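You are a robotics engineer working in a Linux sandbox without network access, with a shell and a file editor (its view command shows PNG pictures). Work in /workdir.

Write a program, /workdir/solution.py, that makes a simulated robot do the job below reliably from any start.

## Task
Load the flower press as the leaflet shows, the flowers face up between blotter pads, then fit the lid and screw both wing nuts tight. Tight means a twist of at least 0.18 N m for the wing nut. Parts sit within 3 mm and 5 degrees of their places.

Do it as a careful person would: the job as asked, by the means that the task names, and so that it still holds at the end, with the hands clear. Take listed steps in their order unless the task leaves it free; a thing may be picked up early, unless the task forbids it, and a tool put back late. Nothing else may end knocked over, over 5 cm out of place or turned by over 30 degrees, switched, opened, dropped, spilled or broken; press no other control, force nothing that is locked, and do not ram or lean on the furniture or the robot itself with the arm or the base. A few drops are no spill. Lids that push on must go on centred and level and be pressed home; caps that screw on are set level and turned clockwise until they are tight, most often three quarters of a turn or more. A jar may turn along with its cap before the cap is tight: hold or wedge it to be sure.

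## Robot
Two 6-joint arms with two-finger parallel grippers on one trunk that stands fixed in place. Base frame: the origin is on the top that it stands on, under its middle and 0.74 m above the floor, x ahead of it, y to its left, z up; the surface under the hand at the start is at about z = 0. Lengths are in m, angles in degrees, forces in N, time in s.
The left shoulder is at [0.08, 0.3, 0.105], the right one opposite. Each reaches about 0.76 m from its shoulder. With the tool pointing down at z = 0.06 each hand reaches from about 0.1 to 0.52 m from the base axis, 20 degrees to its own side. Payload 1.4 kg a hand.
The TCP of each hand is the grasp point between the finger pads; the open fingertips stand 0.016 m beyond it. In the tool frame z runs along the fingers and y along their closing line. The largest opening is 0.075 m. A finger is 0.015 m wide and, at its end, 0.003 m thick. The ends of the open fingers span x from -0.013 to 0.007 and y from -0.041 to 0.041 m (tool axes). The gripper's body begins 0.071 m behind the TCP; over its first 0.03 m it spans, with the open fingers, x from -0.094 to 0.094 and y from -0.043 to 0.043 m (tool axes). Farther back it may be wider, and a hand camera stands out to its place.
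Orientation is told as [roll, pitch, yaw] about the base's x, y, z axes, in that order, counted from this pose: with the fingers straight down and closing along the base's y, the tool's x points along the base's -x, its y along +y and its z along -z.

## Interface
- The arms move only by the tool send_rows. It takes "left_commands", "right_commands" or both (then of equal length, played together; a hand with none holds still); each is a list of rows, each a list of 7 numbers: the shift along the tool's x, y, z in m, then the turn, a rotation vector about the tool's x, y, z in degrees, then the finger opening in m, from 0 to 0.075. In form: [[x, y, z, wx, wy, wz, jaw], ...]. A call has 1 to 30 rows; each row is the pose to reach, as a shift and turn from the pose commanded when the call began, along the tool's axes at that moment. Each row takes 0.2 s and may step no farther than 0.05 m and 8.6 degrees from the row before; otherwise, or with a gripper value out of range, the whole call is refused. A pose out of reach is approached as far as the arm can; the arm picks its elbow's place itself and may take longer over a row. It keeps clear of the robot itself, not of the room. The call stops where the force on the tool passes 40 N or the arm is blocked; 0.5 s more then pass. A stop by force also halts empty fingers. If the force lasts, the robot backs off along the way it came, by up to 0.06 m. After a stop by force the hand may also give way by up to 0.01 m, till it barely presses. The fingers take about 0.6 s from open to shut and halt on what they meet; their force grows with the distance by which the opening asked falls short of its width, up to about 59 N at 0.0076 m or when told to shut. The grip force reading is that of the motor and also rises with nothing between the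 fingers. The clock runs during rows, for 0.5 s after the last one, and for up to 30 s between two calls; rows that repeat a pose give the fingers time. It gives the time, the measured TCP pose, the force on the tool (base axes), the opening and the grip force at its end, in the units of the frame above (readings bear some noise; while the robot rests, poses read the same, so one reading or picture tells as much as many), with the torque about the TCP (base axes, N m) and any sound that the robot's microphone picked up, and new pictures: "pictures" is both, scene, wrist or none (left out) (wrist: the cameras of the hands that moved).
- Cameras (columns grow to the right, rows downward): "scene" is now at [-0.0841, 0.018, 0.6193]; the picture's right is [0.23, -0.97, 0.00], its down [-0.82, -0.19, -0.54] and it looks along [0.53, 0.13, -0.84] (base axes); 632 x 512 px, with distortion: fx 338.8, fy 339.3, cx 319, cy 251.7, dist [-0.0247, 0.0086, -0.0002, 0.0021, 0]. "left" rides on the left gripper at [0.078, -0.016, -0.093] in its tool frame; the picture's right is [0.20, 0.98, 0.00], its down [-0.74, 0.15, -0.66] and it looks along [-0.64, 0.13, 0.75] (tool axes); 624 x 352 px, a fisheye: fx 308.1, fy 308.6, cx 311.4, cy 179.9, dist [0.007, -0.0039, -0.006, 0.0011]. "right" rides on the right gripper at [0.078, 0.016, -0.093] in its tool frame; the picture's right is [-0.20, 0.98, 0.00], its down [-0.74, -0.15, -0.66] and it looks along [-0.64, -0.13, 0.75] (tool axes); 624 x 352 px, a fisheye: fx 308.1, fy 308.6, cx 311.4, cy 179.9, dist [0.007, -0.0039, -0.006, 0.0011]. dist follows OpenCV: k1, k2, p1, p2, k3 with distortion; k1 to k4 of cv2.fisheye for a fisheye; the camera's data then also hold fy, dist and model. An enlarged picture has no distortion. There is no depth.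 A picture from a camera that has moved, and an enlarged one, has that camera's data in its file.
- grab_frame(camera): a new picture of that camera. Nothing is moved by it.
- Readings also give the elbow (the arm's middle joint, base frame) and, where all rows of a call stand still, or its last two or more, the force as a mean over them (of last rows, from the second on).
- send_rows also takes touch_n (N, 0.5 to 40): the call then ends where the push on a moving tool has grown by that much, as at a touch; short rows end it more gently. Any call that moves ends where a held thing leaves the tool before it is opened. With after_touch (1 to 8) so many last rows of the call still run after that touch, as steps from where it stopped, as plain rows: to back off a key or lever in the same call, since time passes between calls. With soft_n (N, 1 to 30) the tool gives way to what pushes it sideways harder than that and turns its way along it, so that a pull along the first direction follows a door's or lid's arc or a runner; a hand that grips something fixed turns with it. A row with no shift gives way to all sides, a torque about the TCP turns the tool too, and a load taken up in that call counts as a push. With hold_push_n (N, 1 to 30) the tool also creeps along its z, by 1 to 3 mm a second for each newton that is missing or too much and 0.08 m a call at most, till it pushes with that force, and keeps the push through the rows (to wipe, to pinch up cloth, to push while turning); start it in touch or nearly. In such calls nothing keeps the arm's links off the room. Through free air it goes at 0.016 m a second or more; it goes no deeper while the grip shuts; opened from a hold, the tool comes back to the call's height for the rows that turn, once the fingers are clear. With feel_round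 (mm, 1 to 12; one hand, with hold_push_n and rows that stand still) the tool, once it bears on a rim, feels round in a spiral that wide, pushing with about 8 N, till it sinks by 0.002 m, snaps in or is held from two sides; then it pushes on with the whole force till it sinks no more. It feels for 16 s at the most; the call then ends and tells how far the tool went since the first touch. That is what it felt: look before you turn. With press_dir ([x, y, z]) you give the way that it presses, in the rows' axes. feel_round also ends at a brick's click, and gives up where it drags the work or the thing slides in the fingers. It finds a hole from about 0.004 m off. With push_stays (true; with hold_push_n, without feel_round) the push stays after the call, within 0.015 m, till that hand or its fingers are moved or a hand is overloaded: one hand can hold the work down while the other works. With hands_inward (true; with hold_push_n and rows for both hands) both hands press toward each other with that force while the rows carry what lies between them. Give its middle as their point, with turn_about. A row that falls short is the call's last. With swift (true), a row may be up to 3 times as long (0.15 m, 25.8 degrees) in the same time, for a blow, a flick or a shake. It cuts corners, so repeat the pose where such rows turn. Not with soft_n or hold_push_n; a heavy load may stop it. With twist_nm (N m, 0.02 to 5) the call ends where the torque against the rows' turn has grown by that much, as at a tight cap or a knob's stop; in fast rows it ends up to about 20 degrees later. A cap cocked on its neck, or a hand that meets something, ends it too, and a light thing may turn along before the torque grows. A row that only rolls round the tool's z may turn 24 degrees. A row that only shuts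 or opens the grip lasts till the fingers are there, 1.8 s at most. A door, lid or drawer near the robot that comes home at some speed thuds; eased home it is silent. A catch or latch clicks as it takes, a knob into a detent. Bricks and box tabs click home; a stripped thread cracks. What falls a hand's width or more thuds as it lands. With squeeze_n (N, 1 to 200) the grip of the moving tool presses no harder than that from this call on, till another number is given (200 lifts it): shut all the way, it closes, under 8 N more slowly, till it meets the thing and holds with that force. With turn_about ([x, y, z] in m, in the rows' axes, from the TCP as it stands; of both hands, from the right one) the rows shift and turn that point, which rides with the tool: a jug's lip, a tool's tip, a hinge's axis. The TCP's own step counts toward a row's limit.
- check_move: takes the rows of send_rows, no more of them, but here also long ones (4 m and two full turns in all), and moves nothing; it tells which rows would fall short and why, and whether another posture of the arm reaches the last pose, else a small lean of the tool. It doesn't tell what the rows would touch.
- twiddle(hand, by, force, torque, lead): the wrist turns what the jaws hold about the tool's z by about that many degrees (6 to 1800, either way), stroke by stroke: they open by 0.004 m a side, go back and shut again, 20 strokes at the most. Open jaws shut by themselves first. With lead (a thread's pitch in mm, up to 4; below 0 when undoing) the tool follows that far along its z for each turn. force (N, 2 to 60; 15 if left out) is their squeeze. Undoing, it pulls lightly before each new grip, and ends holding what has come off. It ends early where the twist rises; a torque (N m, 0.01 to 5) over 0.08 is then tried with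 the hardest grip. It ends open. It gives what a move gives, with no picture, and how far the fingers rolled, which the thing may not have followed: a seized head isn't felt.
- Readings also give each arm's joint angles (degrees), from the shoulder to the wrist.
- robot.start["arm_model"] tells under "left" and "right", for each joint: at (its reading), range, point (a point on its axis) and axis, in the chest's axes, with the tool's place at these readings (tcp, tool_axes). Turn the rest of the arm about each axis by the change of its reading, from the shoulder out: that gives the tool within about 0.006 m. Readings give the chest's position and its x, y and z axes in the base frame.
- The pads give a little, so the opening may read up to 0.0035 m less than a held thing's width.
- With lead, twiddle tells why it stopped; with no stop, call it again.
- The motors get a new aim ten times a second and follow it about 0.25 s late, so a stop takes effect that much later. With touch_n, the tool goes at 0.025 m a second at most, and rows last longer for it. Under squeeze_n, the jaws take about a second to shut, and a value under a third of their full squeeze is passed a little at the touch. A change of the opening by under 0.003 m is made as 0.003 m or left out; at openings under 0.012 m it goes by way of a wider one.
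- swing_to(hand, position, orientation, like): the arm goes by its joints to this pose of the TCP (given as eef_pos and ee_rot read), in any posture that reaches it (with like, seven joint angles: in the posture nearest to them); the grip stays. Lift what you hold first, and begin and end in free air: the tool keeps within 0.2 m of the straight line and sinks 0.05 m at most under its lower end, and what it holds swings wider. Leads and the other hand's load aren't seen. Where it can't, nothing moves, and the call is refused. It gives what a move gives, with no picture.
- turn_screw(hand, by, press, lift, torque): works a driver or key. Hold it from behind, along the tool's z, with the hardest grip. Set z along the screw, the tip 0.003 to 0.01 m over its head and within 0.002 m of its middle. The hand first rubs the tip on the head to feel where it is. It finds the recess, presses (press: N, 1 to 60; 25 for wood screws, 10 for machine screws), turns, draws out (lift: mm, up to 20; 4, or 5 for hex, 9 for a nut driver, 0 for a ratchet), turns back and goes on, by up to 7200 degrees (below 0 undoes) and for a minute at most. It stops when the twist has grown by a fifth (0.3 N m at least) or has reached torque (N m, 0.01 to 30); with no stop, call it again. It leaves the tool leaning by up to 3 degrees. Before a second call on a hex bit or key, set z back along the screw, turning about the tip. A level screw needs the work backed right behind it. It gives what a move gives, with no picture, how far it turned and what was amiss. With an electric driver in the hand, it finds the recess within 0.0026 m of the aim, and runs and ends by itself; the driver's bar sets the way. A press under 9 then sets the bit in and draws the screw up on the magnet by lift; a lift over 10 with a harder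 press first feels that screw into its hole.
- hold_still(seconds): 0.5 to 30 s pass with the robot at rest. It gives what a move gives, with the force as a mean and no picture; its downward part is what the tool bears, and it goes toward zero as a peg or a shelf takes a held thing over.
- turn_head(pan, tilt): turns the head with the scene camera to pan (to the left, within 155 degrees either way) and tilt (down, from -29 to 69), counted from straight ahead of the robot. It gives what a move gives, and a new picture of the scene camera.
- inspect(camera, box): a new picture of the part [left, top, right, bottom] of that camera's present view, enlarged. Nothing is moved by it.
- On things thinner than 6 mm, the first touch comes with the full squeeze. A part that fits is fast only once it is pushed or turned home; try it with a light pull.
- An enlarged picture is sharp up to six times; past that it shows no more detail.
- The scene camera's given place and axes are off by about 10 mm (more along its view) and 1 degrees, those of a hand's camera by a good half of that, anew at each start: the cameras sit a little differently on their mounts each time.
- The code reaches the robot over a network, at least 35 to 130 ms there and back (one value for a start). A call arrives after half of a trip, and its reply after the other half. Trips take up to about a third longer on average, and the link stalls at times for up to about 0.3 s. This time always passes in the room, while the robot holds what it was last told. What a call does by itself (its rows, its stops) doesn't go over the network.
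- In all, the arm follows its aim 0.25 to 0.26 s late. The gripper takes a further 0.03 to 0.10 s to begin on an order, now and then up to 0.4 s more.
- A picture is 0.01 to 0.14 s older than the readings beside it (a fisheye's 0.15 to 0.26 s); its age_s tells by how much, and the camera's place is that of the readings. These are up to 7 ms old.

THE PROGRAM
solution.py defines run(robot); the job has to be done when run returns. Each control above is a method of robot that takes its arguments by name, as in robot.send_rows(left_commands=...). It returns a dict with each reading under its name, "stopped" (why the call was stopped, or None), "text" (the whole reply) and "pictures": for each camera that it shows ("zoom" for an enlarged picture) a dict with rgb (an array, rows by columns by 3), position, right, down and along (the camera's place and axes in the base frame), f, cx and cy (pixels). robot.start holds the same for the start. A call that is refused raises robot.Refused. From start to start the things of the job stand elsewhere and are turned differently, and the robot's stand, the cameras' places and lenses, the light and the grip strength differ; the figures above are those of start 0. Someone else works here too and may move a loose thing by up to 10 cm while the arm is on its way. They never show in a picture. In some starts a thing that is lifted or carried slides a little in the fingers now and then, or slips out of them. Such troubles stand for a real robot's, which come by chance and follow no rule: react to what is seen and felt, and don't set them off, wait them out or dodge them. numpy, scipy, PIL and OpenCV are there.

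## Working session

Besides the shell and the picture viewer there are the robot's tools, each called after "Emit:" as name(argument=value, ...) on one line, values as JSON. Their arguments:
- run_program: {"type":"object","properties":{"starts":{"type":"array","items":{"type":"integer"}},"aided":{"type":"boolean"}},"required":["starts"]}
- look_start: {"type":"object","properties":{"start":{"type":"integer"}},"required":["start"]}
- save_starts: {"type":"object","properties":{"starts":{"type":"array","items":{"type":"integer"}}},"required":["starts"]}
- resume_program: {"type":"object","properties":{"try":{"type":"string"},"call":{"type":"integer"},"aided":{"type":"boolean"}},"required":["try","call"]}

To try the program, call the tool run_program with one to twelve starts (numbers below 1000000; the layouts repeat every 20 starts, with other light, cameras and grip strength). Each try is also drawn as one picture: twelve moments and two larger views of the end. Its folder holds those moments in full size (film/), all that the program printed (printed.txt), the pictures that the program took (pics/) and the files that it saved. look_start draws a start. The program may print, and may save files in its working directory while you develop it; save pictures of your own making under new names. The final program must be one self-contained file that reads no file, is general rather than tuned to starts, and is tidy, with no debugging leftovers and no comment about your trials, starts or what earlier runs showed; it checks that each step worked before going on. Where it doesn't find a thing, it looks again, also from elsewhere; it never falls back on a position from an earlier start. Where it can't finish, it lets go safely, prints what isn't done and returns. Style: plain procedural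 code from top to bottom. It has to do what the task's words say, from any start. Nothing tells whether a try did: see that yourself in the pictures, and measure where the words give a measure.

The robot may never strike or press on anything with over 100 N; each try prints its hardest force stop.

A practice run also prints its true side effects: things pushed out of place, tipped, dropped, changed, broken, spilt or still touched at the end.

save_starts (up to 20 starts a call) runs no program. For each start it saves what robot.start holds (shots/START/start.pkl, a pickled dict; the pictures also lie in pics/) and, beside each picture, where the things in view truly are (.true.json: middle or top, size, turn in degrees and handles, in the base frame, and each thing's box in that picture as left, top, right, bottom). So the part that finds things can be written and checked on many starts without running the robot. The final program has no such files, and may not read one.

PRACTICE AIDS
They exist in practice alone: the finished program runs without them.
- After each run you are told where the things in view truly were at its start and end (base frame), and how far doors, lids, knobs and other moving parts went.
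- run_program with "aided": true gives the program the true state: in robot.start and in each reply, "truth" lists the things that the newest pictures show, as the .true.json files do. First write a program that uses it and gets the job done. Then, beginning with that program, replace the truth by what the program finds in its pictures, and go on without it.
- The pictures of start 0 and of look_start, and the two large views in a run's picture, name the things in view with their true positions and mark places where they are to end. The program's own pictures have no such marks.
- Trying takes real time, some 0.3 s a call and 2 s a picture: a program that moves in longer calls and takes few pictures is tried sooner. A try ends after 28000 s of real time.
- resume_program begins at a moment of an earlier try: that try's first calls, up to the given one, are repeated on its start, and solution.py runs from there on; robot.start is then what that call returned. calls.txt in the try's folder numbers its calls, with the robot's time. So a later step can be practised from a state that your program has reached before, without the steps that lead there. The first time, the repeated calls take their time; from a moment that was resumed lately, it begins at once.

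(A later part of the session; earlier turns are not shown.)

```bash
cd /workdir; cat src/00_head.py src/55_bench.py src/90_run.py; grep -n "yellow" runs/040_start44/dbg.txt | head -60
```

```text
"""Loads the flower press as its leaflet shows, fits the lid and screws both wing nuts tight.

The arms' readings are off by some degrees, so the program first calibrates arms and cameras on the
parts, whose shapes it knows. The left hand then does the work at the press; the right hand passes
it the flowers that lie beyond its reach.
"""
from types import SimpleNamespace as Bag

import cv2
import numpy as np
from scipy.ndimage import gaussian_filter1d, map_coordinates
from scipy.optimize import least_squares, nnls
from scipy.spatial import cKDTree
from scipy.spatial.transform import Rotation

DEG = np.pi / 180
UP = np.array([0.0, 0.0, 1.0])

# The kit, in metres. Slabs are given as half length, half width and thickness.
LAYERS = ("yellow", "purple", "pink")
SLAB = {"base": (0.105, 0.040, 0.015), "pad": (0.100, 0.028, 0.006), "lid": (0.105, 0.029, 0.012)}
BOARD_TOP = 0.008
RESTING_TOP = {"base": 0.023, "pad": 0.022, "lid": 0.020}
BOLT_X, BOLT_R, BOLT_TOP, HOLE_R = 0.083, 0.003, 0.096, 0.0042
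SPOT_PITCH, SPOT_R = 0.048, 0.02075
FLOWER_R, FLOWER_H, HEART_R, HEART_Z = 0.019, 0.009, 0.0052, 0.0073
FLOWER_RINGS, BACK_RINGS = ((0.0194, 0.002), (0.01825, 0.0058)), ((0.0105, 0.009), (0.012, 0.007))
HUB_R, HUB_H, WING_HALF = 0.0073, 0.0085, 0.0015
WING = ((0.0074, 0.0018), (0.0134, 0.0045), (0.0165, 0.0131), (0.0163, 0.0166), (0.010, 0.0181), (0.0061, 0.0099))

# The robot.
JOINTS = [0, 1, 3, 4, 5, 6]
TIP = 0.016
FINGER_END = (0.0055, 0.002)
WRIST = (-0.0445, 0.0, -0.166)
HAND_CORNERS = np.array([(0, 0, TIP), (-0.094, 0, -0.071), (0.094, 0, -0.071)])
OPEN, FLOWER_JAW, NUT_JAW, WING_JAW = 0.075, 0.054, 0.046, 0.06
TRAVEL_Z = 0.128

# Fingers that are told to shut may crush a flower, however light the squeeze; a fixed opening bounds their travel.
FLOWER_PINCH = 0.0355

# Friction and play are mastered by bringing each joint to rest from the same side, the way of RUN_UP.
RUN_UP = np.array([1.0, 1.0, 1.0, -1.0, 1.0, 1.0])
LEAD = np.array([0.7, 0.6, 0.5, 0.5, 0.8, 1.0]) * DEG
SHORT = np.array([0.03, 0.08, 0.05, 0.05, 0.05, 0.05]) * DEG
SIDEWAYS = np.array([True, False, False, False, True, True])

job = Bag()


class Trouble(Exception):
    """A step that could not be done."""


class Mishap(Exception):
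    """An attempt that went wrong and may be made again."""


# ---------------------------------------------------------------- what lies on the bench

def lookouts():
    """Ways to look at the bench, each more thorough than the last; they take points and give a view."""
    yield scene_view
    for arm in job.arms:
        park(arm)
    yield scene_view
    for arm, places in ((job.left, ((0.4, 0.1), (0.18, 0.05), (0.45, 0.35), (0.25, 0.45))),
                        (job.right, ((0.42, -0.1), (0.25, -0.1), (0.35, -0.3)))):
        for place in places:
            goal = leaned(arm, view_pose(arm, np.r_[place, 0], azimuth(arm, place), 10 * DEG, height=0.15), 30 * DEG)
            if goal is not None:
                travel(arm, goal, exact=True, jaw=OPEN)
                yield lambda points: hand_view(arm, points)
        park(arm)


def survey(look):
    """Brings the lists of loose flowers and nuts up to date wherever the bench can be seen."""
    centre, half = np.array([0.33, 0.06, 0.0]), (0.28, 0.42)
    view = look(box_corners(*half, 0, 0.02) + centre)
    hide(view, apply(job.press, box_corners(0.1, 0.028, 0, job.stack + FLOWER_H * bool(job.layer))))
    for side in job.nuts_on:
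        hide(view, apply(job.press, box_corners(0.02, 0.02, job.stack, job.stack + 0.03) + (side * BOLT_X, 0, 0)))
    seen = []
    for kind, count in job.wanted.items():
        found = (spots(view, "brass", centre, half, 0.015, 0.009, 0.25) if kind == "nut"
                 else spots(view, kind, centre, half, 0.013, 0.017, 0.35))
        found = [spot for spot in found if spot.p[0] < job.back[0] + 0.04 and failures_at(spot.p) < 6
                 and all(apart(spot.p, thing.p) > 0.026 for thing in seen if kind == "nut")]
        seen += [Bag(kind=kind, **vars(spot)) for spot in found[:count]]
    hidden = [thing for thing in job.things if all(apart(thing.p, other.p) > 0.03 for other in seen)
              and sample(view.clear, project(view, ring(0.025, 0, 8) + thing.p)[:, None]).min() < 0.5]
    job.things = seen + hidden
    keep("survey", view, things=job.things)


def forget(*things):
    job.things = [thing for thing in job.things if all(thing is not other for other in things)]


def failures_at(place, arm=None):
    return sum(apart(place, other) < 0.02 and arm in (None, name) for other, name in job.failures)


def find_thing(kind):
    """The loose flower of this colour, or the nut, that is easiest to take."""
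    def doubt(thing):
        return failures_at(thing.p) + 10 * max(0, (0.35 if kind == "nut" else 0.62) - thing.score)

    best = None
    for patience, look in enumerate(lookouts()):
        survey(look)
        best = min((thing for thing in job.things if thing.kind == kind), default=None,
                   key=lambda thing: apart(thing.p, job.left.points[0]) + 0.2 * doubt(thing))
        if best is not None and doubt(best) <= 3 * patience:
            return best
    if best is None:
        raise Trouble("no %s was found" % (kind if kind == "nut" else kind + " flower"))
    return best


def map_board():
    """Notes the places that lie well within the spread of the kit, and so on its board."""
    places = [thing.p[:2] for thing in job.things if thing.score > 0.6] + [mark.T[:2, 3] for mark in job.marks]
    places += [T[:2, 3] for T in job.slabs["pad"]]
    hull = cv2.convexHull(np.array(places, np.float32))
    grid = ground_grid(np.mean(places, 0), 0.3, 0.3, BOARD_TOP, 0.005).reshape(-1, 3)
    job.board = grid[[cv2.pointPolygonTest(hull, (float(x), float(y)), True) > 0.022 for x, y, _ in grid]]


def slab_points(kind, z):
    length, width, _ = SLAB[kind]
    return np.array([(x, y, z) for x in np.linspace(-length, length, 19) for y in np.linspace(-width, width, 7)])


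def bolt_tip(side):
    return apply(job.press, (side * BOLT_X, 0, BOLT_TOP - RESTING_TOP["base"]))


def bolt_distance(place):
    return min(apart(place, bolt_tip(side)) for side in (-1, 1))


def obstacles(ignore=None):
    """Points all over what stands on the bench."""
    points = [job.bolts, apply(job.press, np.vstack([slab_points("base", 0), slab_points("pad", job.stack)]))]
    points += [apply(T, slab_points(kind, 0)) for kind, poses in job.slabs.items() for T in poses]
    points += [apply(job.press, ring(0.017, BOLT_TOP - 0.005, 16) + (side * BOLT_X, 0, 0)) for side in job.nuts_on]
    for thing in job.things + job.layer:
        if thing is not ignore:
            radius, z = (0.016, 0.008) if thing.kind == "nut" else (FLOWER_R, 0.004)
            points += [ring(radius, z, 16) + thing.p, ring(radius / 2, z, 6) + thing.p]
    return np.vstack(points)


def hand_gap(T, jaw, points):
    """How near a hand comes to these points; what lies between the open fingers counts as clear."""
    x, y, z = apply(inverse(T), points[points[:, 2] > apply(T, HAND_CORNERS)[:, 2].min() - 0.002]).T
    up, aside = TIP - z, np.abs(y)
    body = np.max([np.abs(x) - 0.1, aside - 0.045, z + 0.071], 0)
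    roots = np.max([np.abs(x + 0.05) - 0.045, aside - jaw / 2 - 0.03, z + 0.055], 0)
    beams = np.max([np.abs(x + 0.045) - 0.05, np.abs(aside - jaw / 2 - 0.014) - 0.013, z + 0.04], 0)
    fingers = np.max([-up, x - 0.007, -0.8 * (x + 0.005 + 0.7 * up), 0.012 - aside,
                      aside - jaw / 2 - 0.003 - 0.27 * up], 0)
    return np.min([body, roots, beams, fingers], initial=1.0)


def leaflet_gap(arm, T, jaw):
    """How near a hand and its wrist come to the leaflet, which leans away behind the kit."""
    wrist = apply(T, WRIST)
    motor = wrist - 0.016 * UP + 0.11 * unit((wrist - arm.points[0]) * [1, 1, 0])
    corners = [(x, side * (jaw / 2 + 0.03), -0.055) for x in (-0.094, 0.0) for side in (-1, 1)] + [(0.1, 0, -0.075)]
    x, y, z = np.vstack([apply(T, corners), motor]).T
    return np.maximum(0.82 * (job.back[0] + 0.7 * z - x), job.back[1] - y).min()


def crowding(arm, T, jaw, points):
    """A cost that grows as a hand in this pose gets close to other things."""
    near, leaflet = hand_gap(T, jaw, points), leaflet_gap(arm, T, jaw)
    bolts = hand_gap(T, jaw, job.bolts) - 0.008 * (arm is job.right)
    return sum(slope * max(0, room - gap_) for gap_, room, slope in
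               ((near, 0.008, 100), (near, 0.002, 500), (bolts, 0.005, 500), (leaflet, 0.018, 150),
                (leaflet, 0.006, 500)))


def free_places():
    """Places on the board with what speaks against each; first those that are clear and near both hands."""
    room = cKDTree(obstacles()[:, :2]).query(job.board[:, :2])[0]
    far = np.max([np.linalg.norm(job.board[:, :2] - arm.points[0][:2], axis=1) for arm in job.arms], 0)
    press = np.maximum(np.abs(apply(inverse(job.press), job.board))[:, :2] - SLAB["base"][:2], 0)
    cost = (far + 30 * np.maximum(0, far - 0.44) + 80 * np.maximum(0, 0.04 - room)
            + 20 * np.maximum(0, 0.07 - np.linalg.norm(press, axis=1))
            + 0.2 * np.array([failures_at(place) for place in job.board]))
    for _ in range(10):
        place = job.board[cost.argmin()]
        yield place, cost.min()
        cost[np.linalg.norm(job.board - place, axis=1) < 0.02] += 100


def hand_over(place, tip_z, yaw, lean=0.0):
    """The tool's pose with the lowest corners of its fingertips at a height, round a place."""
    R = hand_axes(yaw, lean)
    grip = np.r_[place[:2], tip_z + 0.003 + 0.005 * np.sin(abs(lean))]
    return pose(R, grip - R @ (0, 0, TIP - 0.003))


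def first_in_reach(arm, options, margin=6 * DEG):
    """The cheapest of these grips that the arm can take and lift from; or None."""
    return next((grip for grip in sorted(options, key=lambda grip: grip.cost)
                 if all(reach(arm, raised(grip.T, dz), margin) is not None for dz in (0.035, 0))), None)


def easiest_grip(arm, place, tip_z, jaw, leans, ignore=None, dislike=lambda yaw: 0.0):
    """The best pose for a hand round a place, with its cost; or None."""
    points, way, options = obstacles(ignore), azimuth(arm, place), []
    for turn in np.arange(-120, 121, 5) * DEG:
        for lean in leans:
            T = hand_over(place, tip_z, way + turn, lean)
            cost = 0.1 * abs(turn) + 2 * lean + 0.8 * (lean > 0 or arm is job.right) + dislike(way + turn)
            options.append(Bag(T=T, arm=arm, cost=cost + crowding(arm, T, jaw, points)))
    return first_in_reach(arm, options)


def place_to_unload(arm, dislike=lambda yaw: 0.0):
    """A clear place for what a hand holds, from which the left hand can take it straight, and the pose there."""
    options = []
    for place, cost in free_places():
        if options and cost > min(option.cost for option in options):
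            break
        grip = easiest_grip(arm, place, BOARD_TOP + 0.003, FLOWER_JAW, [lean_of(tool(arm))], dislike=dislike)
        if grip is not None:
            again = easiest_grip(job.left, place, BOARD_TOP + 0.002, FLOWER_JAW, [0.0])
            options.append(Bag(place=place, T=grip.T, cost=cost + grip.cost + (again.cost if again else 10)))
    if not options:
        raise Mishap("there is no place to put it down")
    best = min(options, key=lambda option: option.cost)
    dbg("unload at", best.place, "cost %.1f of %d" % (best.cost, len(options)))
    return best.place, best.T


def way_is_clear(arm, way):
    """Tells whether a hand keeps its distance on the way through these poses; near the ends less will do."""
    if len(in_reach(arm, way)) < len(way):
        return False
    points, widest = obstacles(), 0.008 if arm is job.left else 0.025
    for T in (chain(arm, q)[0] for q in path_through(arm, way, 0.008)):
        room = min(widest, 0.005 + 0.3 * min(apart(T[:3, 3], end[:3, 3]) for end in (way[0], way[-1])))
        if min(hand_gap(T, arm.width, points), leaflet_gap(arm, T, arm.width),
               bolt_distance(apply(T, (0, 0, TIP))) - FLOWER_R - BOLT_R) < room:
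            return False
    return True


def carry(arm, goal):
    """Takes a small thing to a pose by the lowest way that leads clear of the press and its bolts."""
    here = tool(arm)
    z = max(here[2, 3] + 0.02, goal[2, 3], 0.062)
    side = np.sign(apply(inverse(job.press), arm.points[0])[1])
    corner, gate, middle = apply(job.press, [(0.17, 0.09 * side, 0), (-0.005, 0.075 * side, 0), (-0.005, 0, 0)])
    for via in ([], [middle], [gate, middle], [corner, gate, middle], [middle, gate]) if arm is job.left else ([],):
        way = [raised(here, z - here[2, 3])] + [pose(goal[:3, :3], np.r_[p[:2], z]) for p in [*via, goal[:3, 3]]]
        if way_is_clear(arm, way):
            dbg("low way", len(via))
            return move(arm, way + [goal], step=0.025, exact=True)
    travel(arm, goal, step=0.025, exact=True)


def lean_of(T):
    return np.arcsin(T[:3, 2] @ (np.cos(facing(T)), np.sin(facing(T)), 0))


def put_aside(arm, dislike=lambda yaw: 0.0):
    """Sets down on a clear place whatever small thing a hand still holds, and lifts the hand clear."""
    if is_shut(arm) and arm.width > 0.008:
        try:
            goal = place_to_unload(arm, dislike)[1]
            travel(arm, above(arm, goal, 0.018), step=0.025, exact=True)
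            approach(arm, goal, 0.002)
        except Mishap:
            pass
    back_off(arm)


def tip_over(arm, lean, extent):
    """Swings the hand to a far lean, low over a clear part of the board, and lets its load fall over.

    Extent is how far the load reaches below the fingertips.
    """
    points, options = obstacles(), []
    room, board = cKDTree(points[:, :2]), cKDTree(job.board[:, :2])
    height = max(0.005 - (HAND_CORNERS @ hand_axes(0, lean).T)[:, 2].min(), extent + 0.002 + TIP * np.cos(lean))
    for place in job.board[::7]:
        for yaw in np.arange(0, 360, 15) * DEG:
            T = pose(hand_axes(yaw, lean), place + height * UP)
            landing, body, wrist = apply(T, [(0, 0, 0), (0, 0, -0.11), WRIST])
            cost = 100 * max(0, 0.055 - room.query(landing[:2])[0]) + 10 * board.query(body[:2])[0]
            cost += failures_at(place)
            if cost < 4 and 0.16 < apart(wrist, arm.points[0]) < 0.45 and bolt_distance(wrist) > 0.11:
                options.append(Bag(T=T, cost=cost + crowding(arm, T, FLOWER_JAW, points)))
    for option in sorted(options, key=lambda option: option.cost):
        high = raised(option.T, job.travel_z - option.T[2, 3])
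        upright = leaned(arm, pose(hand_axes(facing(high)), high[:3, 3]), 20 * DEG)
        if (option.cost < 5 and upright is not None
                and all(reach(arm, T, 5 * DEG) is not None for T in (option.T, high))):
            dbg("tip over at", option.T[:3, 3], "yaw %.0f cost %.1f" % (facing(high) / DEG, option.cost))
            travel(arm, upright, step=0.025)
            move(arm, [high, raised(option.T, 0.02)], 0.02)
            move(arm, [raised(tool(arm), option.T[2, 3] - tool(arm)[2, 3])], 0.005)
            dbg("release", mm(gap(option.T, tool(arm))), arm.width, arm.reply[arm.name + "_contact_force"])
            set_jaw(arm, FLOWER_JAW)
            return move(arm, [high, upright], 0.02)
    raise Mishap("there is no room to turn it over")


def back_off(arm):
    """Opens the fingers a little and lifts the hand clear."""
    if is_shut(arm) or arm.jaw < arm.width - 0.001:
        set_jaw(arm, min(OPEN, max(NUT_JAW, arm.width + 0.016)))
    lift(arm)


def attempts(count, what):
    """Counts the attempts at a step, and gives the step up after the last."""
    yield from range(count)
    raise Trouble(what)


# ---------------------------------------------------------------- the job

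def take_stock():
    """Notes where the kit lies, once the arms are calibrated."""
    job.stack, job.top, job.top_kind = 0.0, RESTING_TOP["base"], "base"
    job.layer, job.things, job.nuts_on, job.failures = [], [], {}, []
    job.wanted = {**{colour: 3 for colour in LAYERS}, "nut": 2}
    base, lid = (next(mark.T for mark in job.marks if mark.kind == kind) for kind in ("base", "lid"))
    set_press(base)
    job.slabs = {"lid": [lid], "pad": [fit.T for fit in find_slabs(scene_view, "pad", 4, [base, lid])]}
    places = np.array([T[:2, 3] for T in [base, lid, *job.slabs["pad"]]])
    job.back = places[:, 0].max() + 0.047, places[:, 1].min() - 0.25
    survey(scene_view)
    map_board()


def get_ready(robot):
    set_up(robot)
    first_survey()
    calibrate()
    take_stock()


def check_press():
    """Makes sure that the lid lies level on the full stack, with a nut down on each end and no flower outside."""
    view = look_at_press()
    for side, nut in job.nuts_on.items():
        if fit_nut(view, level(*bolt_tip(side)[:2], nut.z, 0), THREADED, floors=[nut.z]).cover < 0.5:
            raise Trouble("a wing nut is not on its bolt")
    fit = fit_top(view, "lid")
    dbg("end lid %.2f" % fit.share, mm(gap(fit.T, raised(job.press, job.stack))))
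    if fit.share < 0.6 or tilt(fit.T) > 4 * DEG:
        raise Trouble("the lid does not lie level")
    hide(view, apply(job.press, box_corners(0.105, 0.02, job.stack, job.stack + 0.02)))
    if any(spots(view, colour, job.press[:3, 3], (0.12, 0.12), BOARD_TOP + 0.005, 0.017, 0.5) for colour in LAYERS):
        raise Trouble("a flower has come out of the press")


def withdraw():
    """Lets go of everything and takes both hands clear."""
    for arm in getattr(job, "arms", ()):
        try:
            if not arm.parked:
                back_off(arm)
                park(arm)
        except (Mishap, job.robot.Refused):
            print("The %s hand could not be taken all the way aside." % arm.name)


def run(robot):
    steps = [("finding the kit", get_ready, robot)]
    for colour in LAYERS:
        steps += [("the pad under the %s flowers" % colour, add_slab, "pad"),
                  ("the %s flowers" % colour, add_flowers, colour)]
    steps += [("the top pad", add_slab, "pad"), ("the lid", add_slab, "lid"), ("the wing nuts", add_nuts),
              ("the last check", check_press)]
    for index, (_, step, *arguments) in enumerate(steps):
        try:
            step(*arguments)
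        except (Trouble, Mishap, robot.Refused) as trouble:
            print("Stopped: %s. Not done: %s." % (trouble, ", ".join(name for name, *_ in steps[index:])))
            break
    else:
        print("The press is loaded and both wing nuts are tight.")
    withdraw()
25:[68 237s] flower yellow [0.222 0.016 0.013] 1.00 left [0.0, 0.8] 11
26:[70 242s] see yellow 0.97 0.96 False True [0.19 1.28 0.8 ] [222.19  17.28   9.3 ] tilt 0
41:[85 275s] flower yellow [ 0.212 -0.236  0.013] 0.98 right [1.7, 0.9] 10
42:[89 285s] see yellow 0.97 0.96 False True [-0.17 -0.28 -2.56] [ 211.83 -236.28    5.94] tilt 17
43:[91 290s] see yellow 0.98 0.98 False True [ 1.05 -3.77 -1.18] [ 212.88 -240.06    4.76] tilt 17
55:[106 326s] flower yellow [ 0.472 -0.224  0.013] 0.92 right [None, 0.8] 10
56:[109 335s] see yellow 0.98 0.96 False True [2.29 1.63 1.52] [ 474.29 -222.37   10.02] tilt 23
57:[111 340s] see yellow 0.98 0.98 False True [ 1.6   0.18 -0.35] [ 475.89 -222.18    9.68] tilt 23
64:[123 376s] flower yellow [0.198 0.018 0.013] 1.00 left [0.0, 0.8] 10
65:[126 384s] see yellow 0.98 0.98 False True [ 1.21 -0.59 -0.21] [199.21  17.41   8.29] tilt 1
77:[137 411s] flower yellow [0.3133 0.0797 0.0359] 1.00 left [0.1] 10
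78:[139 415s] see yellow 0.97 0.92 False True [ 1.13  0.61 -0.02] [314.39  80.28  31.38] tilt 1
91:[154 452s] flower yellow [ 0.21  -0.238  0.013] 1.00 right [1.7, 1.3] 9
92:[156 458s] see yellow 0.98 0.98 False True [ 1.25 -5.24 -4.55] [ 211.25 -243.24    3.95] tilt 12
93:[158 462s] see yellow 0.99 0.98 False True [ 0.98 -0.49 -1.51] [ 212.23 -243.73    2.44] tilt 15
106:[174 497s] flower yellow [ 0.21  -0.238  0.013] 1.00 left [1.7, 1.9] 9
107:[177 507s] see yellow 0.99 0.82 False True [ 5.62 -4.25  1.07] [ 215.62 -242.25    9.57] tilt 12
123:[194 541s] flower yellow [ 0.21  -0.238  0.013] 1.00 right [2.4, 1.9] 9
124:[196 546s] see yellow 0.98 0.96 False True [ 1.29 -2.02 -4.33] [ 211.29 -240.02    4.17] tilt 13
125:[199 553s] see yellow 0.99 0.98 False True [ 0.73 -3.45 -1.45] [ 212.02 -243.47    2.71] tilt 14
138:[217 595s] flower yellow [ 0.214 -0.23   0.013] 0.97 left [2.3, 2.5] 9
139:[219 605s] see yellow 0.97 0.82 False True [ 2.16 -7.88  0.03] [ 216.16 -237.88    8.53] tilt 13
140:[221 609s] see yellow 0.97 1.00 False True [-2.54  0.57 -4.11] [ 213.63 -237.31    4.42] tilt 11
148:[232 635s] flower yellow [ 0.214 -0.23   0.013] 0.98 left [2.8, 2.5] 9
149:[234 644s] see yellow 0.98 0.80 False True [ -0.75 -10.42  -0.26] [ 213.25 -240.42    8.24] tilt 13
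150:[236 649s] see yellow 0.97 0.98 False True [ 1.5   3.12 -3.91] [ 214.75 -237.3     4.32] tilt 11
163:[252 684s] flower yellow [ 0.192 -0.34   0.013] 0.43 left [None, None] 9
169:[258 705s] flower yellow [ 0.192 -0.34   0.013] 0.42 left [None, None] 9
175:[266 732s] flower yellow [ 0.192 -0.34   0.013] 0.43 left [None, None] 10
181:[273 755s] flower yellow [ 0.192 -0.34   0.013] 0.42 left [None, None] 10
187:[280 780s] flower yellow [ 0.192 -0.34   0.013] 0.43 left [None, None] 10
193:[289 805s] flower yellow [0.21  0.176 0.013] 0.40 left [0.0, 1.3] 10
194:[291 810s] see yellow 0.88 0.47 False False [-3.93 -6.21 -3.69] [206.07 169.79   4.81] tilt 52
200:[301 832s] flower yellow [0.208 0.176 0.013] 0.41 left [0.5, 1.3] 10
201:[303 838s] see yellow 0.81 0.44 False False [-0.82  6.48 -4.38] [207.18 182.48   4.12] tilt 61
207:[313 861s] flower yellow [0.208 0.176 0.013] 0.40 left [1.0, 1.3] 11
208:[315 867s] see yellow 0.84 0.48 False False [-0.88 -1.55 -0.7 ] [207.12 174.45   7.8 ] tilt 45
214:[325 891s] flower yellow [0.21  0.176 0.013] 0.40 right [1.7, 1.3] 10
215:[328 903s] see yellow 0.60 0.38 False False [-6.66 13.5  -3.24] [203.34 189.5    5.26] tilt 67
221:[340 933s] flower yellow [0.208 0.176 0.013] 0.39 left [1.7, 1.8] 11
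222:[342 937s] see yellow 0.82 0.48 False False [-3.46 -7.85 -4.01] [204.54 168.15   4.49] tilt 58
228:[352 959s] flower yellow [0.208 0.176 0.013] 0.40 right [2.3, 1.8] 10
229:[355 970s] see yellow 0.80 0.40 False False [ 1.31  5.1  -4.24] [209.31 181.1    4.26] tilt 55
235:[367 1000s] flower yellow [ 0.192 -0.34   0.013] 0.43 left [None, None] 9
241:[372 1016s] flower yellow [0.218 0.08  0.013] 0.35 left [0.0, 0.8] 9
242:[374 1022s] see yellow 0.60 0.40 False False [  2.26 -11.91  -3.92] [220.26  68.09   4.58] tilt 67
248:[389 1056s] flower yellow [ 0.348 -0.294  0.013] 0.63 right [None, 0.8] 10
249:[391 1062s] see yellow 1.00 0.38 False False [-12.06  -8.97  11.71] [ 335.94 -302.97   20.21] tilt 24
```

```bash
cd /workdir; cat src/20_arm.py
```

```text
# ---------------------------------------------------------------- arms

# An arm's errors: joint offsets, sag for each metre of lever, the camera's twist, the stand's shift and tilt.
ERROR_MEAN = np.r_[np.zeros(6), np.array([1, 0, 4, 5]) * DEG, np.zeros(11)]
ERROR_SPREAD = np.r_[np.full(6, 2 * DEG), np.array([1, 1.5, 3, 3]) * DEG, np.full(3, 0.004), np.full(3, 0.8 * DEG),
                     np.full(3, 0.008), np.full(2, 1 * DEG)]
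PLAY = np.array([0.2, 0, 0, 0.2, 0.2, 0.2]) * DEG


def make_arm(name, start):
    """An arm as it truly stands; its model is the arm as readings and commands take it."""
    given, chest = start["arm_model"][name], np.array(start["chest position"])
    model = Bag(zero=np.array(given["at"])[JOINTS] * DEG, points=np.array(given["point"])[JOINTS] + chest,
                axes=unit(np.array(given["axis"])[JOINTS]),
                home=pose(squared(given["tool_axes"]), np.array(given["tcp"]) + chest))
    arm = Bag(name=name, model=model, zero=model.zero, limits=np.array(given["range"])[JOINTS] * DEG,
              command=model.home, motor=model.zero.copy(), slack=np.zeros(6),
              lag=np.array([[-0.6, -1.6, -1.2, -1.0, -0.9, -1.1], [0.55, 1.1, 1.1, 1.0, 1.0, 1.1]]) * DEG,
              mount=inverse(model.home) @ camera_pose(start["pictures"][name]),
              lens=lens_of(start["pictures"][name]), jaw=OPEN, width=OPEN, tint=None, reply={}, tips=[], in_step=True,
              parked=False, primed=False)
    set_errors(arm, ERROR_MEAN.copy())
    return arm


def stand(arm, errors):
    foot = pose(p=arm.model.points[0])
    return nudged(foot, np.r_[errors[16:21], 0]) @ inverse(foot)


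def set_errors(arm, errors):
    T = stand(arm, errors)
    arm.errors, arm.home = errors, T @ arm.model.home
    arm.points, arm.axes = apply(T, arm.model.points), arm.model.axes @ T[:3, :3].T
    arm.eye = nudged(arm.mount, errors[10:16])


def chain(arm, q):
    """The tool's pose at these joint angles, and each joint's place and axis."""
    R, p, places, axes = np.eye(3), np.zeros(3), [], []
    for point, axis, turn in zip(arm.points, arm.axes, q - arm.zero):
        places.append(R @ point + p)
        axes.append(R @ axis)
        R = R @ spin(axis * turn)
        p = places[-1] - R @ point
    return pose(R, p) @ arm.home, np.array(places), np.array(axes)


def jacobian(point, places, axes):
    return np.vstack([np.cross(axes, point - places).T, axes.T])


def solve(arm, T, seed):
    """The joint angles nearest to the seed that give this pose, or None."""
    q = seed.copy()
    for _ in range(40):
        here, places, axes = chain(arm, q)
        miss = gap(T, here)
        if np.abs(miss).max() < 2e-6:
            return q
        J = jacobian(here[:3, 3], places, axes)
        step = np.linalg.solve(J.T @ J + 1e-6 * np.eye(6), J.T @ miss)
        q += step * min(1.0, 0.4 / np.abs(step).max())
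    return None


def bend(arm, q, errors):
    """By how much the links stand off their motors, play aside."""
    T, places, axes = chain(arm.model, q)
    lever = np.cross(axes[1:5], apply(T, (-0.02, 0, -0.06)) - places[1:5]) @ -UP
    return errors[:6] + np.r_[0, errors[6:10] * lever, 0]


def links(arm, motor, slack, errors):
    return motor + bend(arm, motor, errors) + PLAY * slack


def posture(arm):
    return links(arm, arm.motor, arm.slack, arm.errors)


def tool(arm):
    """Where the tool truly is."""
    return chain(arm, posture(arm))[0]


def within_limits(arm, q, margin=2.5 * DEG):
    motor = q - arm.errors[:6]
    return bool(np.all(motor > arm.limits[:, 0] + margin) and np.all(motor < arm.limits[:, 1] - margin)
                and motor[2] > 24 * DEG)


def azimuth(arm, place):
    return np.arctan2(place[1] - arm.points[0][1], place[0] - arm.points[0][0])


def reach(arm, T, margin=2.5 * DEG):
    """The elbow-up posture for a pose of the tool, or None if the arm cannot take it."""
    wrist, camera = apply(T, [WRIST, (0.1, 0, -0.09)])
    if apart(wrist, arm.points[0]) < 0.145 + 0.2 * margin or apart(camera, arm.points[0]) < 0.075 + 0.2 * margin:
        return None
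    way, sense = azimuth(arm, wrist), np.sign(arm.axes[[0, 5], 2])
    seed = np.array([way * sense[0], 0.3, 1.5, 1.3, np.pi / 2, wrap(facing(T) - way) * sense[1]])
    q = solve(arm, T, seed)
    return q if q is not None and within_limits(arm, q, margin) else None


def in_reach(arm, poses):
    return [T for T in poses if reach(arm, T) is not None]


def leaned(arm, T, most, point=(0, 0, TIP), margin=2.5 * DEG):
    """The pose, leaned outward about a point of the tool no more than the arm needs; or None."""
    pivot = apply(T, point)
    axis = unit(np.cross(pivot - arm.points[0], UP))
    for lean in np.arange(0, most + 1e-6, 1.5 * DEG):
        R = spin(axis * lean) @ T[:3, :3]
        candidate = pose(R, pivot - R @ point)
        if reach(arm, candidate, margin) is not None:
            return candidate
    return None


def read_pose(reply, name):
    roll, pitch, yaw = np.array(reply[name + "_ee_rot"]) * DEG
    return pose(hand_axes(yaw, -pitch, roll), reply[name + "_eef_pos"])


def take_reading(arm, reply):
    rough = np.array(reply[arm.name + "_joint angles"])[JOINTS] * DEG
    picture = (reply.get("pictures") or {}).get(arm.name)
    read = camera_pose(picture) @ inverse(arm.mount) if picture else read_pose(reply, arm.name)
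    motor = solve(arm.model, read, rough)
    if motor is None or np.abs(motor - rough).max() > 0.5 * DEG:
        motor = rough
    arm.slack = np.clip(arm.slack - (motor - arm.motor) / PLAY.max(), -1, 1)
    arm.motor, arm.width, arm.reply = motor, reply[arm.name + "_width"], reply


def send_rows(arm, rows, **options):
    """Plays rows with one hand. A stop sets the commands of both arms back to where they stand."""
    reply = job.robot.send_rows(**{arm.name + "_commands": rows}, **options)
    take_reading(arm, reply)
    if reply["stopped"]:
        for each in job.arms:
            each.command, each.in_step = read_pose(reply, each.name), False
    return reply


def send(arm, commands, jaws=None, **options):
    """Plays joint commands as rows, with more rows between those that lie too far apart."""
    jaws = [arm.jaw] * len(commands) if jaws is None else jaws
    steps, last, arm.parked, arm.primed = [], arm.command, False, False
    for q, jaw in zip(commands, jaws):
        T = chain(arm.model, np.clip(q, arm.limits[:, 0] + 0.1 * DEG, arm.limits[:, 1] - 0.1 * DEG))[0]
        way = gap(T, last)
        turn = spin_vector(last[:3, :3].T @ T[:3, :3])
        widest = 23 if np.linalg.norm(way[:3]) < 1e-6 and np.hypot(*turn[:2]) < 1e-5 else 8.4
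        count = int(max(np.linalg.norm(way[:3]) / 0.048, np.linalg.norm(turn) / (widest * DEG))) + 1
        steps += [(nudged(last, way * k / count), jaw) for k in range(1, count + 1)]
        last = T
    for first in range(0, len(steps), 30):
        rows, begin = [], arm.command
        for T, jaw in steps[first:first + 30]:
            local = inverse(arm.command) @ T
            rows.append([float(v) for v in (*local[:3, 3], *spin_vector(local[:3, :3]) / DEG, jaw)])
        extra = {k: v for k, v in options.items() if k != "pictures" or first + 30 >= len(steps)}
        reply = send_rows(arm, rows, **extra)
        arm.command, arm.jaw = T, jaw
        if reply["stopped"] or any("out of reach" in key for key in reply):
            arm.command = nearest_on_way([begin] + [T for T, _ in steps[first:first + 30]], read_pose(reply, arm.name))
            arm.in_step = False
            return False
    return True


def nearest_on_way(way, T):
    """Where a stop leaves the command: on the rows' line, as far along as the tool got."""
    poses = [nudged(a, gap(b, a) * share) for a, b in zip(way, way[1:]) for share in np.linspace(0, 1, 11)]
    return min(poses, key=lambda P: np.linalg.norm(gap(P, T) * [1, 1, 1, 0.1, 0.1, 0.1]))


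def get_in_step(arm):
    """After a stop, makes sure of the commanded pose by naming it outright. It needs free air."""
    if not arm.in_step:
        T = chain(arm.model, arm.motor + lag_along(arm, 0))[0]
        angles = Rotation.from_matrix(T[:3, :3] @ hand_axes(0)).as_euler("xyz", degrees=True)
        try:
            reply = job.robot.swing_to(hand=arm.name, position=T[:3, 3].tolist(), orientation=angles.tolist())
            take_reading(arm, reply)
            arm.command, arm.in_step = T, True
        except job.robot.Refused:
            pass


def motor_for(arm, q, direction):
    """The motor angles that bring the links to q, coming along the direction."""
    return q - bend(arm, q - arm.errors[:6], arm.errors) + PLAY * direction


def lag_along(arm, direction):
    """How far a command must lead its motor to overcome friction; midway for a joint at rest."""
    return arm.lag.mean(0) + direction * (arm.lag[1] - arm.lag[0]) / 2


def commands_for(arm, path):
    """Joint commands that make the links follow a path in spite of friction and play."""
    commands, at, motor, direction = [], posture(arm), arm.motor, np.zeros(6)
    for q in path:
        moves = np.abs(q - at) > 0.08 * DEG
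        direction = np.where(moves, np.sign(q - at), direction)
        motor = np.where(moves, motor_for(arm, q, direction), motor)
        at = np.where(moves, q, at)
        commands.append(motor + lag_along(arm, direction))
    return commands, motor, direction


def route(arm, start, goal, step):
    """Postures from one to another, with the tool on a straight line that bends round the arm's own foot."""
    a, b, foot = chain(arm, start)[0][:3, 3], chain(arm, goal)[0][:3, 3], arm.points[0]
    count = int(max(np.linalg.norm(b - a) / step, np.abs(goal - start).max() / (7.5 * DEG))) + 1
    path, nearest = [], min(0.2, apart(a, foot), apart(b, foot))
    for share in np.arange(1, count + 1) / count:
        rough, place = start + share * (goal - start), a + share * (b - a)
        place += unit((place - foot) * [1, 1, 0]) * max(0, nearest - apart(place, foot))
        q = solve(arm, pose(chain(arm, rough)[0][:3, :3], place), rough)
        path.append(q if q is not None and within_limits(arm, q, 1.5 * DEG) else rough)
    return path


def run_up(arm, q):
    """Commands that back every joint off and bring it to q from the same side as always."""
    motor = motor_for(arm, q, RUN_UP)
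    back = motor - RUN_UP * 0.9 * DEG + lag_along(arm, -RUN_UP)
    end = motor + lag_along(arm, RUN_UP)
    ramp = [end - RUN_UP * short * DEG for short in (0.9, 0.6, 0.3, 0, 0, 0)]
    return [back, back] + ramp + [motor + lag_along(arm, 0)], motor


def learn_lag(arm, motor, direction, rate):
    miss = np.clip(motor - arm.motor, -0.5 * DEG, 0.5 * DEG)
    arm.lag[0] += rate * miss * (direction < 0)
    arm.lag[1] += rate * miss * (direction > 0)


def posture_for(arm, T):
    q = reach(arm, T, 1.2 * DEG)
    if q is None:
        raise Mishap("the %s hand cannot reach %s" % (arm.name, T[:3, 3].round(3)))
    return q


def play(arm, commands, jaw=None, **options):
    if not send(arm, commands, None if jaw is None else [jaw] * len(commands), **options):
        raise Mishap(arm.reply["stopped"] or "the %s hand fell short" % arm.name)


def path_through(arm, goals, step):
    postures = [posture(arm)] + [posture_for(arm, T) for T in goals]
    return [q for start, goal in zip(postures, postures[1:]) for q in route(arm, start, goal, step)]


def move(arm, goals, step=0.035, exact=False, **options):
    """Takes the tool through these poses. An exact move ends with a run-up, which needs free air."""
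    path = path_through(arm, goals, step)
    if exact:
        ending, motor = run_up(arm, path[-1])
        play(arm, commands_for(arm, path[:-1])[0] + ending, **options)
        arm.slack, arm.primed = -RUN_UP, True
        learn_lag(arm, motor, RUN_UP, 0.6)
    else:
        commands, motor, direction = commands_for(arm, path)
        play(arm, commands + [commands[-1]] * 2 + [motor + lag_along(arm, 0)], **options)


def above(arm, goal, rise):
    """A pose over the goal from which every joint comes to it the way of the run-up."""
    q = posture_for(arm, goal)
    lead = RUN_UP * (q - posture_for(arm, raised(goal, rise)))
    return chain(arm, q - RUN_UP * np.maximum(lead, LEAD))[0]


def glide(arm, way):
    """Turns the joints on by these angles the way of the run-up, first those that move the tool sideways."""
    way = np.where(way > 0.04 * DEG, way, 0)
    motor, commands = arm.motor, []
    for part in (way * SIDEWAYS, way * ~SIDEWAYS) if way.max() > DEG else (way,):
        motor, last = motor + RUN_UP * part, np.minimum(part, 0.9 * DEG)
        shares = np.linspace(1, 0, int(np.ceil((part - last).max() / DEG)) + 1)[1:]
        shorts = [last + share * (part - last) for share in shares]
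        shorts += [np.minimum(last, short * DEG) for short in (0.6, 0.3) if short * DEG < last.max()] + [0, 0, 0]
        commands += [motor + lag_along(arm, RUN_UP * (part > 0)) - RUN_UP * short for short in shorts]
    play(arm, commands + [motor + lag_along(arm, 0)])
    arm.primed = True
    if np.abs(motor - arm.motor).max() < 0.7 * DEG:
        learn_lag(arm, motor, RUN_UP * (way > 0), 0.4)


def approach(arm, goal, tolerance, rise=0.012, point=(0, 0, TIP), span=0.02):
    """Brings a point that rides with the tool down to its goal; span is the lever on which yaw counts."""
    weights, work, q = np.array([1, 1, 0.7, 0.015, 0.015, span]), pose(p=point), posture_for(arm, goal)
    for attempt in range(5):
        if attempt or not arm.primed or min(RUN_UP * (q - posture(arm))) < -0.05 * DEG:
            lift = goal[2, 3] + rise - tool(arm)[2, 3]
            move(arm, [raised(tool(arm), lift)] * int(lift > 0.004) + [above(arm, goal, rise)], 0.006, exact=True)
        step = RUN_UP * (motor_for(arm, q, RUN_UP) - arm.motor) - SHORT
        for glides in range(6):
            glide(arm, step)
            T, places, axes = chain(arm, posture(arm))
            miss = weights * gap(goal @ work, T @ work)
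            dbg("   glide", (step / DEG).round(2), mm(miss / weights))
            if miss[2] < (-0.003 if glides else -0.007) or glides and np.hypot(*miss[:2]) > 0.005:
                raise Mishap("the hand has met something")
            if np.linalg.norm(miss) < tolerance:
                return
            J = weights[:, None] * jacobian((T @ work)[:3, 3], places, axes) * RUN_UP
            step = nnls(np.vstack([J, np.diag([0.03, 0.06, 0.06, 0.02, 0.015, 0.005])]), np.r_[miss, np.zeros(6)])[0]
            step[step < 0.045 * DEG] = 0
            if np.linalg.norm(J @ step - miss) > min(0.8 * np.linalg.norm(miss), 1.2 * tolerance):
                break
        if np.linalg.norm(miss) < tolerance * (1.25 + 0.25 * attempt):
            return
    if np.linalg.norm(miss) > 3.5 * tolerance:
        raise Mishap("the hand would not come to its place")


def way_up(arm, T, z):
    """Poses that lift the tool to a height; straight up for as long as the arm can."""
    radial = (T[:3, 3] - arm.points[0]) * [1, 1, 0]
    easier, pull, way = unit(radial) * np.sign(0.25 - np.linalg.norm(radial)), 0.0, []
    for dz in np.linspace(0, z - T[2, 3], max(0, int((z - T[2, 3]) / 0.028 + 0.85)) + 1)[1:]:
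        for more in np.arange(0, 0.12, 0.008):
            lifted = pose(T[:3, :3], T[:3, 3] + dz * UP + (pull + more) * easier)
            if reach(arm, lifted) is not None:
                way, pull = way + [lifted], pull + more
                break
    return way


def travel(arm, goal, height=None, **options):
    """Goes up, across and down to the goal."""
    height = job.travel_z if height is None else height
    if arm.parked:
        get_in_step(arm)
    move(arm, way_up(arm, tool(arm), height) + way_up(arm, goal, height)[::-1] + [goal], **options)


def set_jaw(arm, opening, **options):
    """Opens or shuts the fingers with the arm at rest."""
    send_rows(arm, [[0.0] * 6 + [opening]] * 2, **options)
    arm.jaw = opening
    return arm.width


def is_shut(arm):
    return arm.jaw <= FLOWER_PINCH


def lift(arm):
    """Takes the hand up to the height at which it travels, as far as it gets."""
    way = way_up(arm, tool(arm), job.travel_z)
    try:
        if way:
            move(arm, way, step=0.015)
    except Mishap:
        pass
    get_in_step(arm)


def park(arm):
    """Takes the hand to its own side, out of the scene camera's way and above what lies there."""
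    foot = arm.points[0] * [1, 1, 0]
    goal = (pose(hand_axes(35 * DEG), foot + (0.10, 0.20, job.travel_z)) if arm is job.left
            else pose(hand_axes(-15 * DEG, 15 * DEG), foot + (0.30, -0.09, 0.19)))
    if not arm.parked:
        travel(arm, goal, step=0.04)
        arm.parked = True
```

```bash
cd /workdir; sed -n 36,165p runs/040_start44/dbg.txt | cut -c1-200; ls runs/040_start44 runs/040_start44/film
```

```text
[79 263s]    glide [0.26 0.   0.07 0.   0.68 1.5 ] [-0.13  0.76  0.45 -0.87  0.88 -1.05]
[80 265s]    glide [0.13 0.   0.08 0.   0.37 0.  ] [-0.41  0.19  0.33 -1.17  1.06 -0.95]
[84 272s] press 0.92 98 [ 0.73  0.93  0.36 -0.04 -0.28  0.15]
[84 272s] pad 0.98 147 [-1.    0.2   1.82 -0.1   0.01 -0.01]
[84 272s]   laid 0.96 0.83 False True [-48.04   0.16] tilt 4
[85 275s] flower yellow [ 0.212 -0.236  0.013] 0.98 right [1.7, 0.9] 10
[89 285s] see yellow 0.97 0.96 False True [-0.17 -0.28 -2.56] [ 211.83 -236.28    5.94] tilt 17
[91 290s] see yellow 0.98 0.98 False True [ 1.05 -3.77 -1.18] [ 212.88 -240.06    4.76] tilt 17
[93 295s]    glide [0.53 1.19 2.47 3.73 0.75 1.12] [ 0.42 -0.2  -0.29 -0.25 -0.13  0.16]
[94 298s] width 0.035 0.8
[95 300s] width 0.035 0.1
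[95 301s] unload at [0.1993 0.0165 0.008 ] cost 1.2 of 10
[95 301s] low way 0
[97 307s] in hand 0.00 0.00 False False [0. 0. 0. 0. 0. 0.]
[97 307s] MISHAP the flower has slipped
[99 310s] in hand 0.00 0.00 False False [0. 0. 0. 0. 0. 0.]
[105 321s] press 0.91 90 [-0.91 -0.7   0.41 -0.06 -0.16 -0.11]
[105 321s] pad 0.98 147 [-0.94  0.2   1.66 -0.07  0.1  -0.02]
[105 322s]   laid 0.95 0.86 False True [-47.85   0.37] tilt 4
[106 326s] flower yellow [ 0.472 -0.224  0.013] 0.92 right [None, 0.8] 10
[109 335s] see yellow 0.98 0.96 False True [2.29 1.63 1.52] [ 474.29 -222.37   10.02] tilt 23
[111 340s] see yellow 0.98 0.98 False True [ 1.6   0.18 -0.35] [ 475.89 -222.18    9.68] tilt 23
[112 343s]    glide [0.73 1.41 4.84 6.25 0.82 1.19] [ 0.78 -0.03 -0.09 -0.08 -0.2   0.03]
[113 345s] width 0.035 0.4
[114 346s] width 0.035 1.3
[114 347s] unload at [0.1993 0.0165 0.008 ] cost 1.1 of 10
[117 361s] in hand 0.98 1.00 False True [-0.04  0.72  0.09 -0.28 -1.32 -0.  ]
[118 366s]    glide [0.68 0.49 3.46 4.01 0.73 0.79] [ 0.13 -0.45 -0.43 -0.27  0.17  0.06]
[123 376s] flower yellow [0.198 0.018 0.013] 1.00 left [0.0, 0.8] 10
[126 384s] see yellow 0.98 0.98 False True [ 1.21 -0.59 -0.21] [199.21  17.41   8.29] tilt 1
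[127 387s]    glide [0.71 2.39 4.12 6.24 1.08 1.37] [ 0.2  -0.39 -1.34  0.08 -0.08 -0.12]
[128 389s] width 0.0353 1.1
[129 390s] width 0.0353 0.9
[129 390s] low way 1
[131 397s] in hand 0.98 0.97 False True [ 0.49 -0.58  0.08 -0.77  0.65 -0.  ]
[132 401s]    glide [0.7  0.71 3.21 3.61 0.64 0.66] [ 0.86  0.25 -0.95  0.11 -0.03  0.22]
[133 402s]    glide [0.   0.12 0.07 0.22 0.27 0.13] [ 0.51  0.3  -0.13  0.    0.16  0.3 ]
[137 410s] press 0.92 98 [ 0.01 -0.22  0.3  -0.02 -0.26 -0.09]
[137 411s] pad 0.98 119 [-1.    0.23  1.77 -0.09  0.04 -0.  ]
[137 411s]   laid 0.91 0.66 False True [47.63 -1.46] tilt 4
[137 411s]   laid 0.95 0.86 False True [-47.93   0.43] tilt 4
[137 411s] flower yellow [0.3133 0.0797 0.0359] 1.00 left [0.1] 10
[139 415s] see yellow 0.97 0.92 False True [ 1.13  0.61 -0.02] [314.39  80.28  31.38] tilt 1
[140 419s]    glide [0.56 1.21 5.19 6.42 0.54 0.9 ] [ 0.61 -0.43 -0.67  0.13  0.02  0.07]
[141 421s] width 0.035 0.5
[142 422s] width 0.035 0.4
[142 422s] low way 0
[144 428s] in hand 0.98 0.95 False True [ 0.12  0.33  0.03  0.98 -0.52 -0.  ]
[145 432s]    glide [0.79 0.62 3.32 3.98 0.77 1.07] [ 0.21  1.41 -0.54  0.17  0.11 -0.18]
[146 434s]    glide [0.   0.   0.15 0.   0.34 0.  ] [ 0.2   0.91  0.13 -0.    0.09 -0.18]
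[147 435s]    glide [0.   0.   0.06 0.   0.32 0.2 ] [-0.34  0.45  0.02 -0.2   0.29 -0.15]
[151 443s] press 0.94 100 [-0.17 -0.13  0.18 -0.02 -0.27 -0.01]
[151 443s] pad 0.98 119 [-0.96  0.23  1.56 -0.09  0.04 -0.01]
[151 444s]   laid 0.91 0.64 False True [48.56 -0.64] tilt 4
[151 444s]   laid 0.95 0.81 False True [-48.08   0.28] tilt 4
[154 452s] flower yellow [ 0.21  -0.238  0.013] 1.00 right [1.7, 1.3] 9
[156 458s] see yellow 0.98 0.98 False True [ 1.25 -5.24 -4.55] [ 211.25 -243.24    3.95] tilt 12
[158 462s] see yellow 0.99 0.98 False True [ 0.98 -0.49 -1.51] [ 212.23 -243.73    2.44] tilt 15
[160 466s]    glide [0.83 1.12 2.3  3.47 0.72 1.07] [ 0.65 -0.38  0.1   0.   -0.11 -0.09]
[161 467s] width 0.035 0.2
[162 468s] width 0.035 0.0
[162 469s] unload at [0.1993 0.0165 0.008 ] cost 1.1 of 10
[162 469s] low way 0
[164 476s] in hand 0.00 0.00 False False [0. 0. 0. 0. 0. 0.]
[164 476s] MISHAP the flower has slipped
[166 479s] in hand 0.00 0.00 False False [0. 0. 0. 0. 0. 0.]
[171 488s] press 0.94 100 [ 0.13  0.15  0.44 -0.02 -0.23  0.1 ]
[171 488s] pad 0.98 119 [-0.96  0.21  1.82 -0.08  0.06 -0.01]
[171 488s]   laid 0.91 0.74 False True [48.44 -0.86] tilt 4
[171 489s]   laid 0.96 0.81 False True [-48.13   0.15] tilt 5
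[174 497s] flower yellow [ 0.21  -0.238  0.013] 1.00 left [1.7, 1.9] 9
[177 507s] see yellow 0.99 0.82 False True [ 5.62 -4.25  1.07] [ 215.62 -242.25    9.57] tilt 12
[179 513s]    glide [0.6  0.4  2.87 3.22 0.8  0.76] [-0.13  0.46 -4.18  0.34  0.02 -0.  ]
[180 515s]    glide [0.   0.35 0.16 0.16 0.09 0.  ] [-0.47  0.77 -3.65  0.42  0.12 -0.05]
[181 516s]    glide [0.   0.29 0.14 0.   0.   0.  ] [ 0.17 -1.72 -0.06 -0.15 -0.05 -0.1 ]
[182 517s]    glide [0.   0.07 0.   0.42 0.   0.  ] [-0.43  0.33 -0.6   0.23  0.06 -0.09]
[183 517s] width 0.0339 0.0
[184 518s] width 0.0339 0.0
[184 518s] unload at [0.1993 0.0165 0.008 ] cost 2.2 of 10
[184 519s] low way 0
[186 523s] in hand 0.00 0.00 False False [0. 0. 0. 0. 0. 0.]
[186 523s] MISHAP the flower has slipped
[188 526s] in hand 0.00 0.00 False False [0. 0. 0. 0. 0. 0.]
[191 530s] press 0.92 97 [ 0.41  0.38  0.25 -0.02 -0.23  0.05]
[191 530s] pad 0.98 119 [-0.97  0.2   1.65 -0.06  0.06 -0.  ]
[191 531s]   laid 0.91 0.60 False True [48.3  -0.45] tilt 4
[191 531s]   laid 0.96 0.92 False True [-47.92   0.17] tilt 5
[194 541s] flower yellow [ 0.21  -0.238  0.013] 1.00 right [2.4, 1.9] 9
[196 546s] see yellow 0.98 0.96 False True [ 1.29 -2.02 -4.33] [ 211.29 -240.02    4.17] tilt 13
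[199 553s] see yellow 0.99 0.98 False True [ 0.73 -3.45 -1.45] [ 212.02 -243.47    2.71] tilt 14
[201 557s]    glide [0.39 1.08 2.67 3.83 0.76 0.76] [ 0.13 -0.46  0.24 -0.24  0.03 -0.23]
[202 559s] width 0.0333 0.1
[203 562s] width 0.0333 0.1
[203 562s] unload at [0.1993 0.0165 0.008 ] cost 1.2 of 10
[203 563s] low way 0
[205 569s] in hand 0.00 0.00 False False [0. 0. 0. 0. 0. 0.]
[205 569s] MISHAP the flower has slipped
[207 572s] in hand 0.00 0.00 False False [0. 0. 0. 0. 0. 0.]
[212 581s] press 0.92 97 [-0.45  0.22  0.36 -0.05 -0.19 -0.04]
[212 581s] pad 0.98 119 [-0.91  0.2   1.62 -0.07  0.05  0.01]
[212 581s]   laid 0.91 0.70 False True [48.48 -0.59] tilt 4
[212 581s]   laid 0.95 0.86 False True [-48.02   0.33] tilt 4
[217 595s] flower yellow [ 0.214 -0.23   0.013] 0.97 left [2.3, 2.5] 9
[219 605s] see yellow 0.97 0.82 False True [ 2.16 -7.88  0.03] [ 216.16 -237.88    8.53] tilt 13
[221 609s] see yellow 0.97 1.00 False True [-2.54  0.57 -4.11] [ 213.63 -237.31    4.42] tilt 11
[223 614s]    glide [0.7  0.47 2.76 2.99 0.91 0.85] [ 0.39  1.49 -6.65  0.52  0.14 -0.01]
[224 615s]    glide [0.   0.54 0.25 0.12 0.21 0.  ] [-1.05  1.96 -6.6   0.51  0.49 -0.2 ]
[224 615s] MISHAP the hand has met something
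[227 621s] press 0.92 98 [ 0.13 -0.13  0.08 -0.09 -0.15  0.07]
[227 621s] pad 0.98 119 [-0.94  0.22  1.38 -0.13  0.12  0.  ]
[227 622s]   laid 0.92 0.70 False True [48.8  -0.74] tilt 4
[227 622s]   laid 0.96 0.81 False True [-48.16   0.04] tilt 4
[232 635s] flower yellow [ 0.214 -0.23   0.013] 0.98 left [2.8, 2.5] 9
[234 644s] see yellow 0.98 0.80 False True [ -0.75 -10.42  -0.26] [ 213.25 -240.42    8.24] tilt 13
[236 649s] see yellow 0.97 0.98 False True [ 1.5   3.12 -3.91] [ 214.75 -237.3     4.32] tilt 11
[238 654s]    glide [0.61 1.15 3.77 3.65 0.67 1.14] [ 0.81 -0.5  -1.61  0.01 -0.01  0.09]
[239 656s]    glide [0.   0.16 0.06 0.27 0.19 0.  ] [ 0.91  0.33  0.18 -0.05  0.05  0.12]
[240 658s] width 0.0318 0.1
[241 659s] width 0.0318 0.1
[241 659s] unload at [ 0.2093 -0.0035  0.008 ] cost 2.0 of 10
[244 667s] in hand 0.00 0.00 False False [0. 0. 0. 0. 0. 0.]
[244 667s] MISHAP the flower has slipped
[246 669s] in hand 0.00 0.00 False False [0. 0. 0. 0. 0. 0.]
[249 674s] press 0.92 97 [ 0.04 -0.25  0.6  -0.02 -0.24 -0.15]
[249 674s] pad 0.98 119 [-0.98  0.23  2.01 -0.06  0.02 -0.  ]
[249 674s]   laid 0.91 0.58 False True [48.43 -0.49] tilt 4
[249 675s]   laid 0.95 0.89 False True [-48.19   0.25] tilt 4
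[252 684s] flower yellow [ 0.192 -0.34   0.013] 0.43 left [None, None] 9
[252 686s] MISHAP the flower lies out of reach
[255 695s] press 0.92 98 [ 0.03  0.5   0.53 -0.05 -0.17  0.08]
runs/040_start44:
calls.txt
ck_cal.pkl
ck_pad6.pkl
dbg.txt
film
film.png
log.pkl
pics
printed.txt
solution.py
views

runs/040_start44/film:
00_0s.png
01_37s.png
02_86s.png
03_117s.png
04_177s.png
05_224s.png
06_321s.png
07_401s.png
08_557s.png
09_702s.png
10_911s.png
11_977s.png
```

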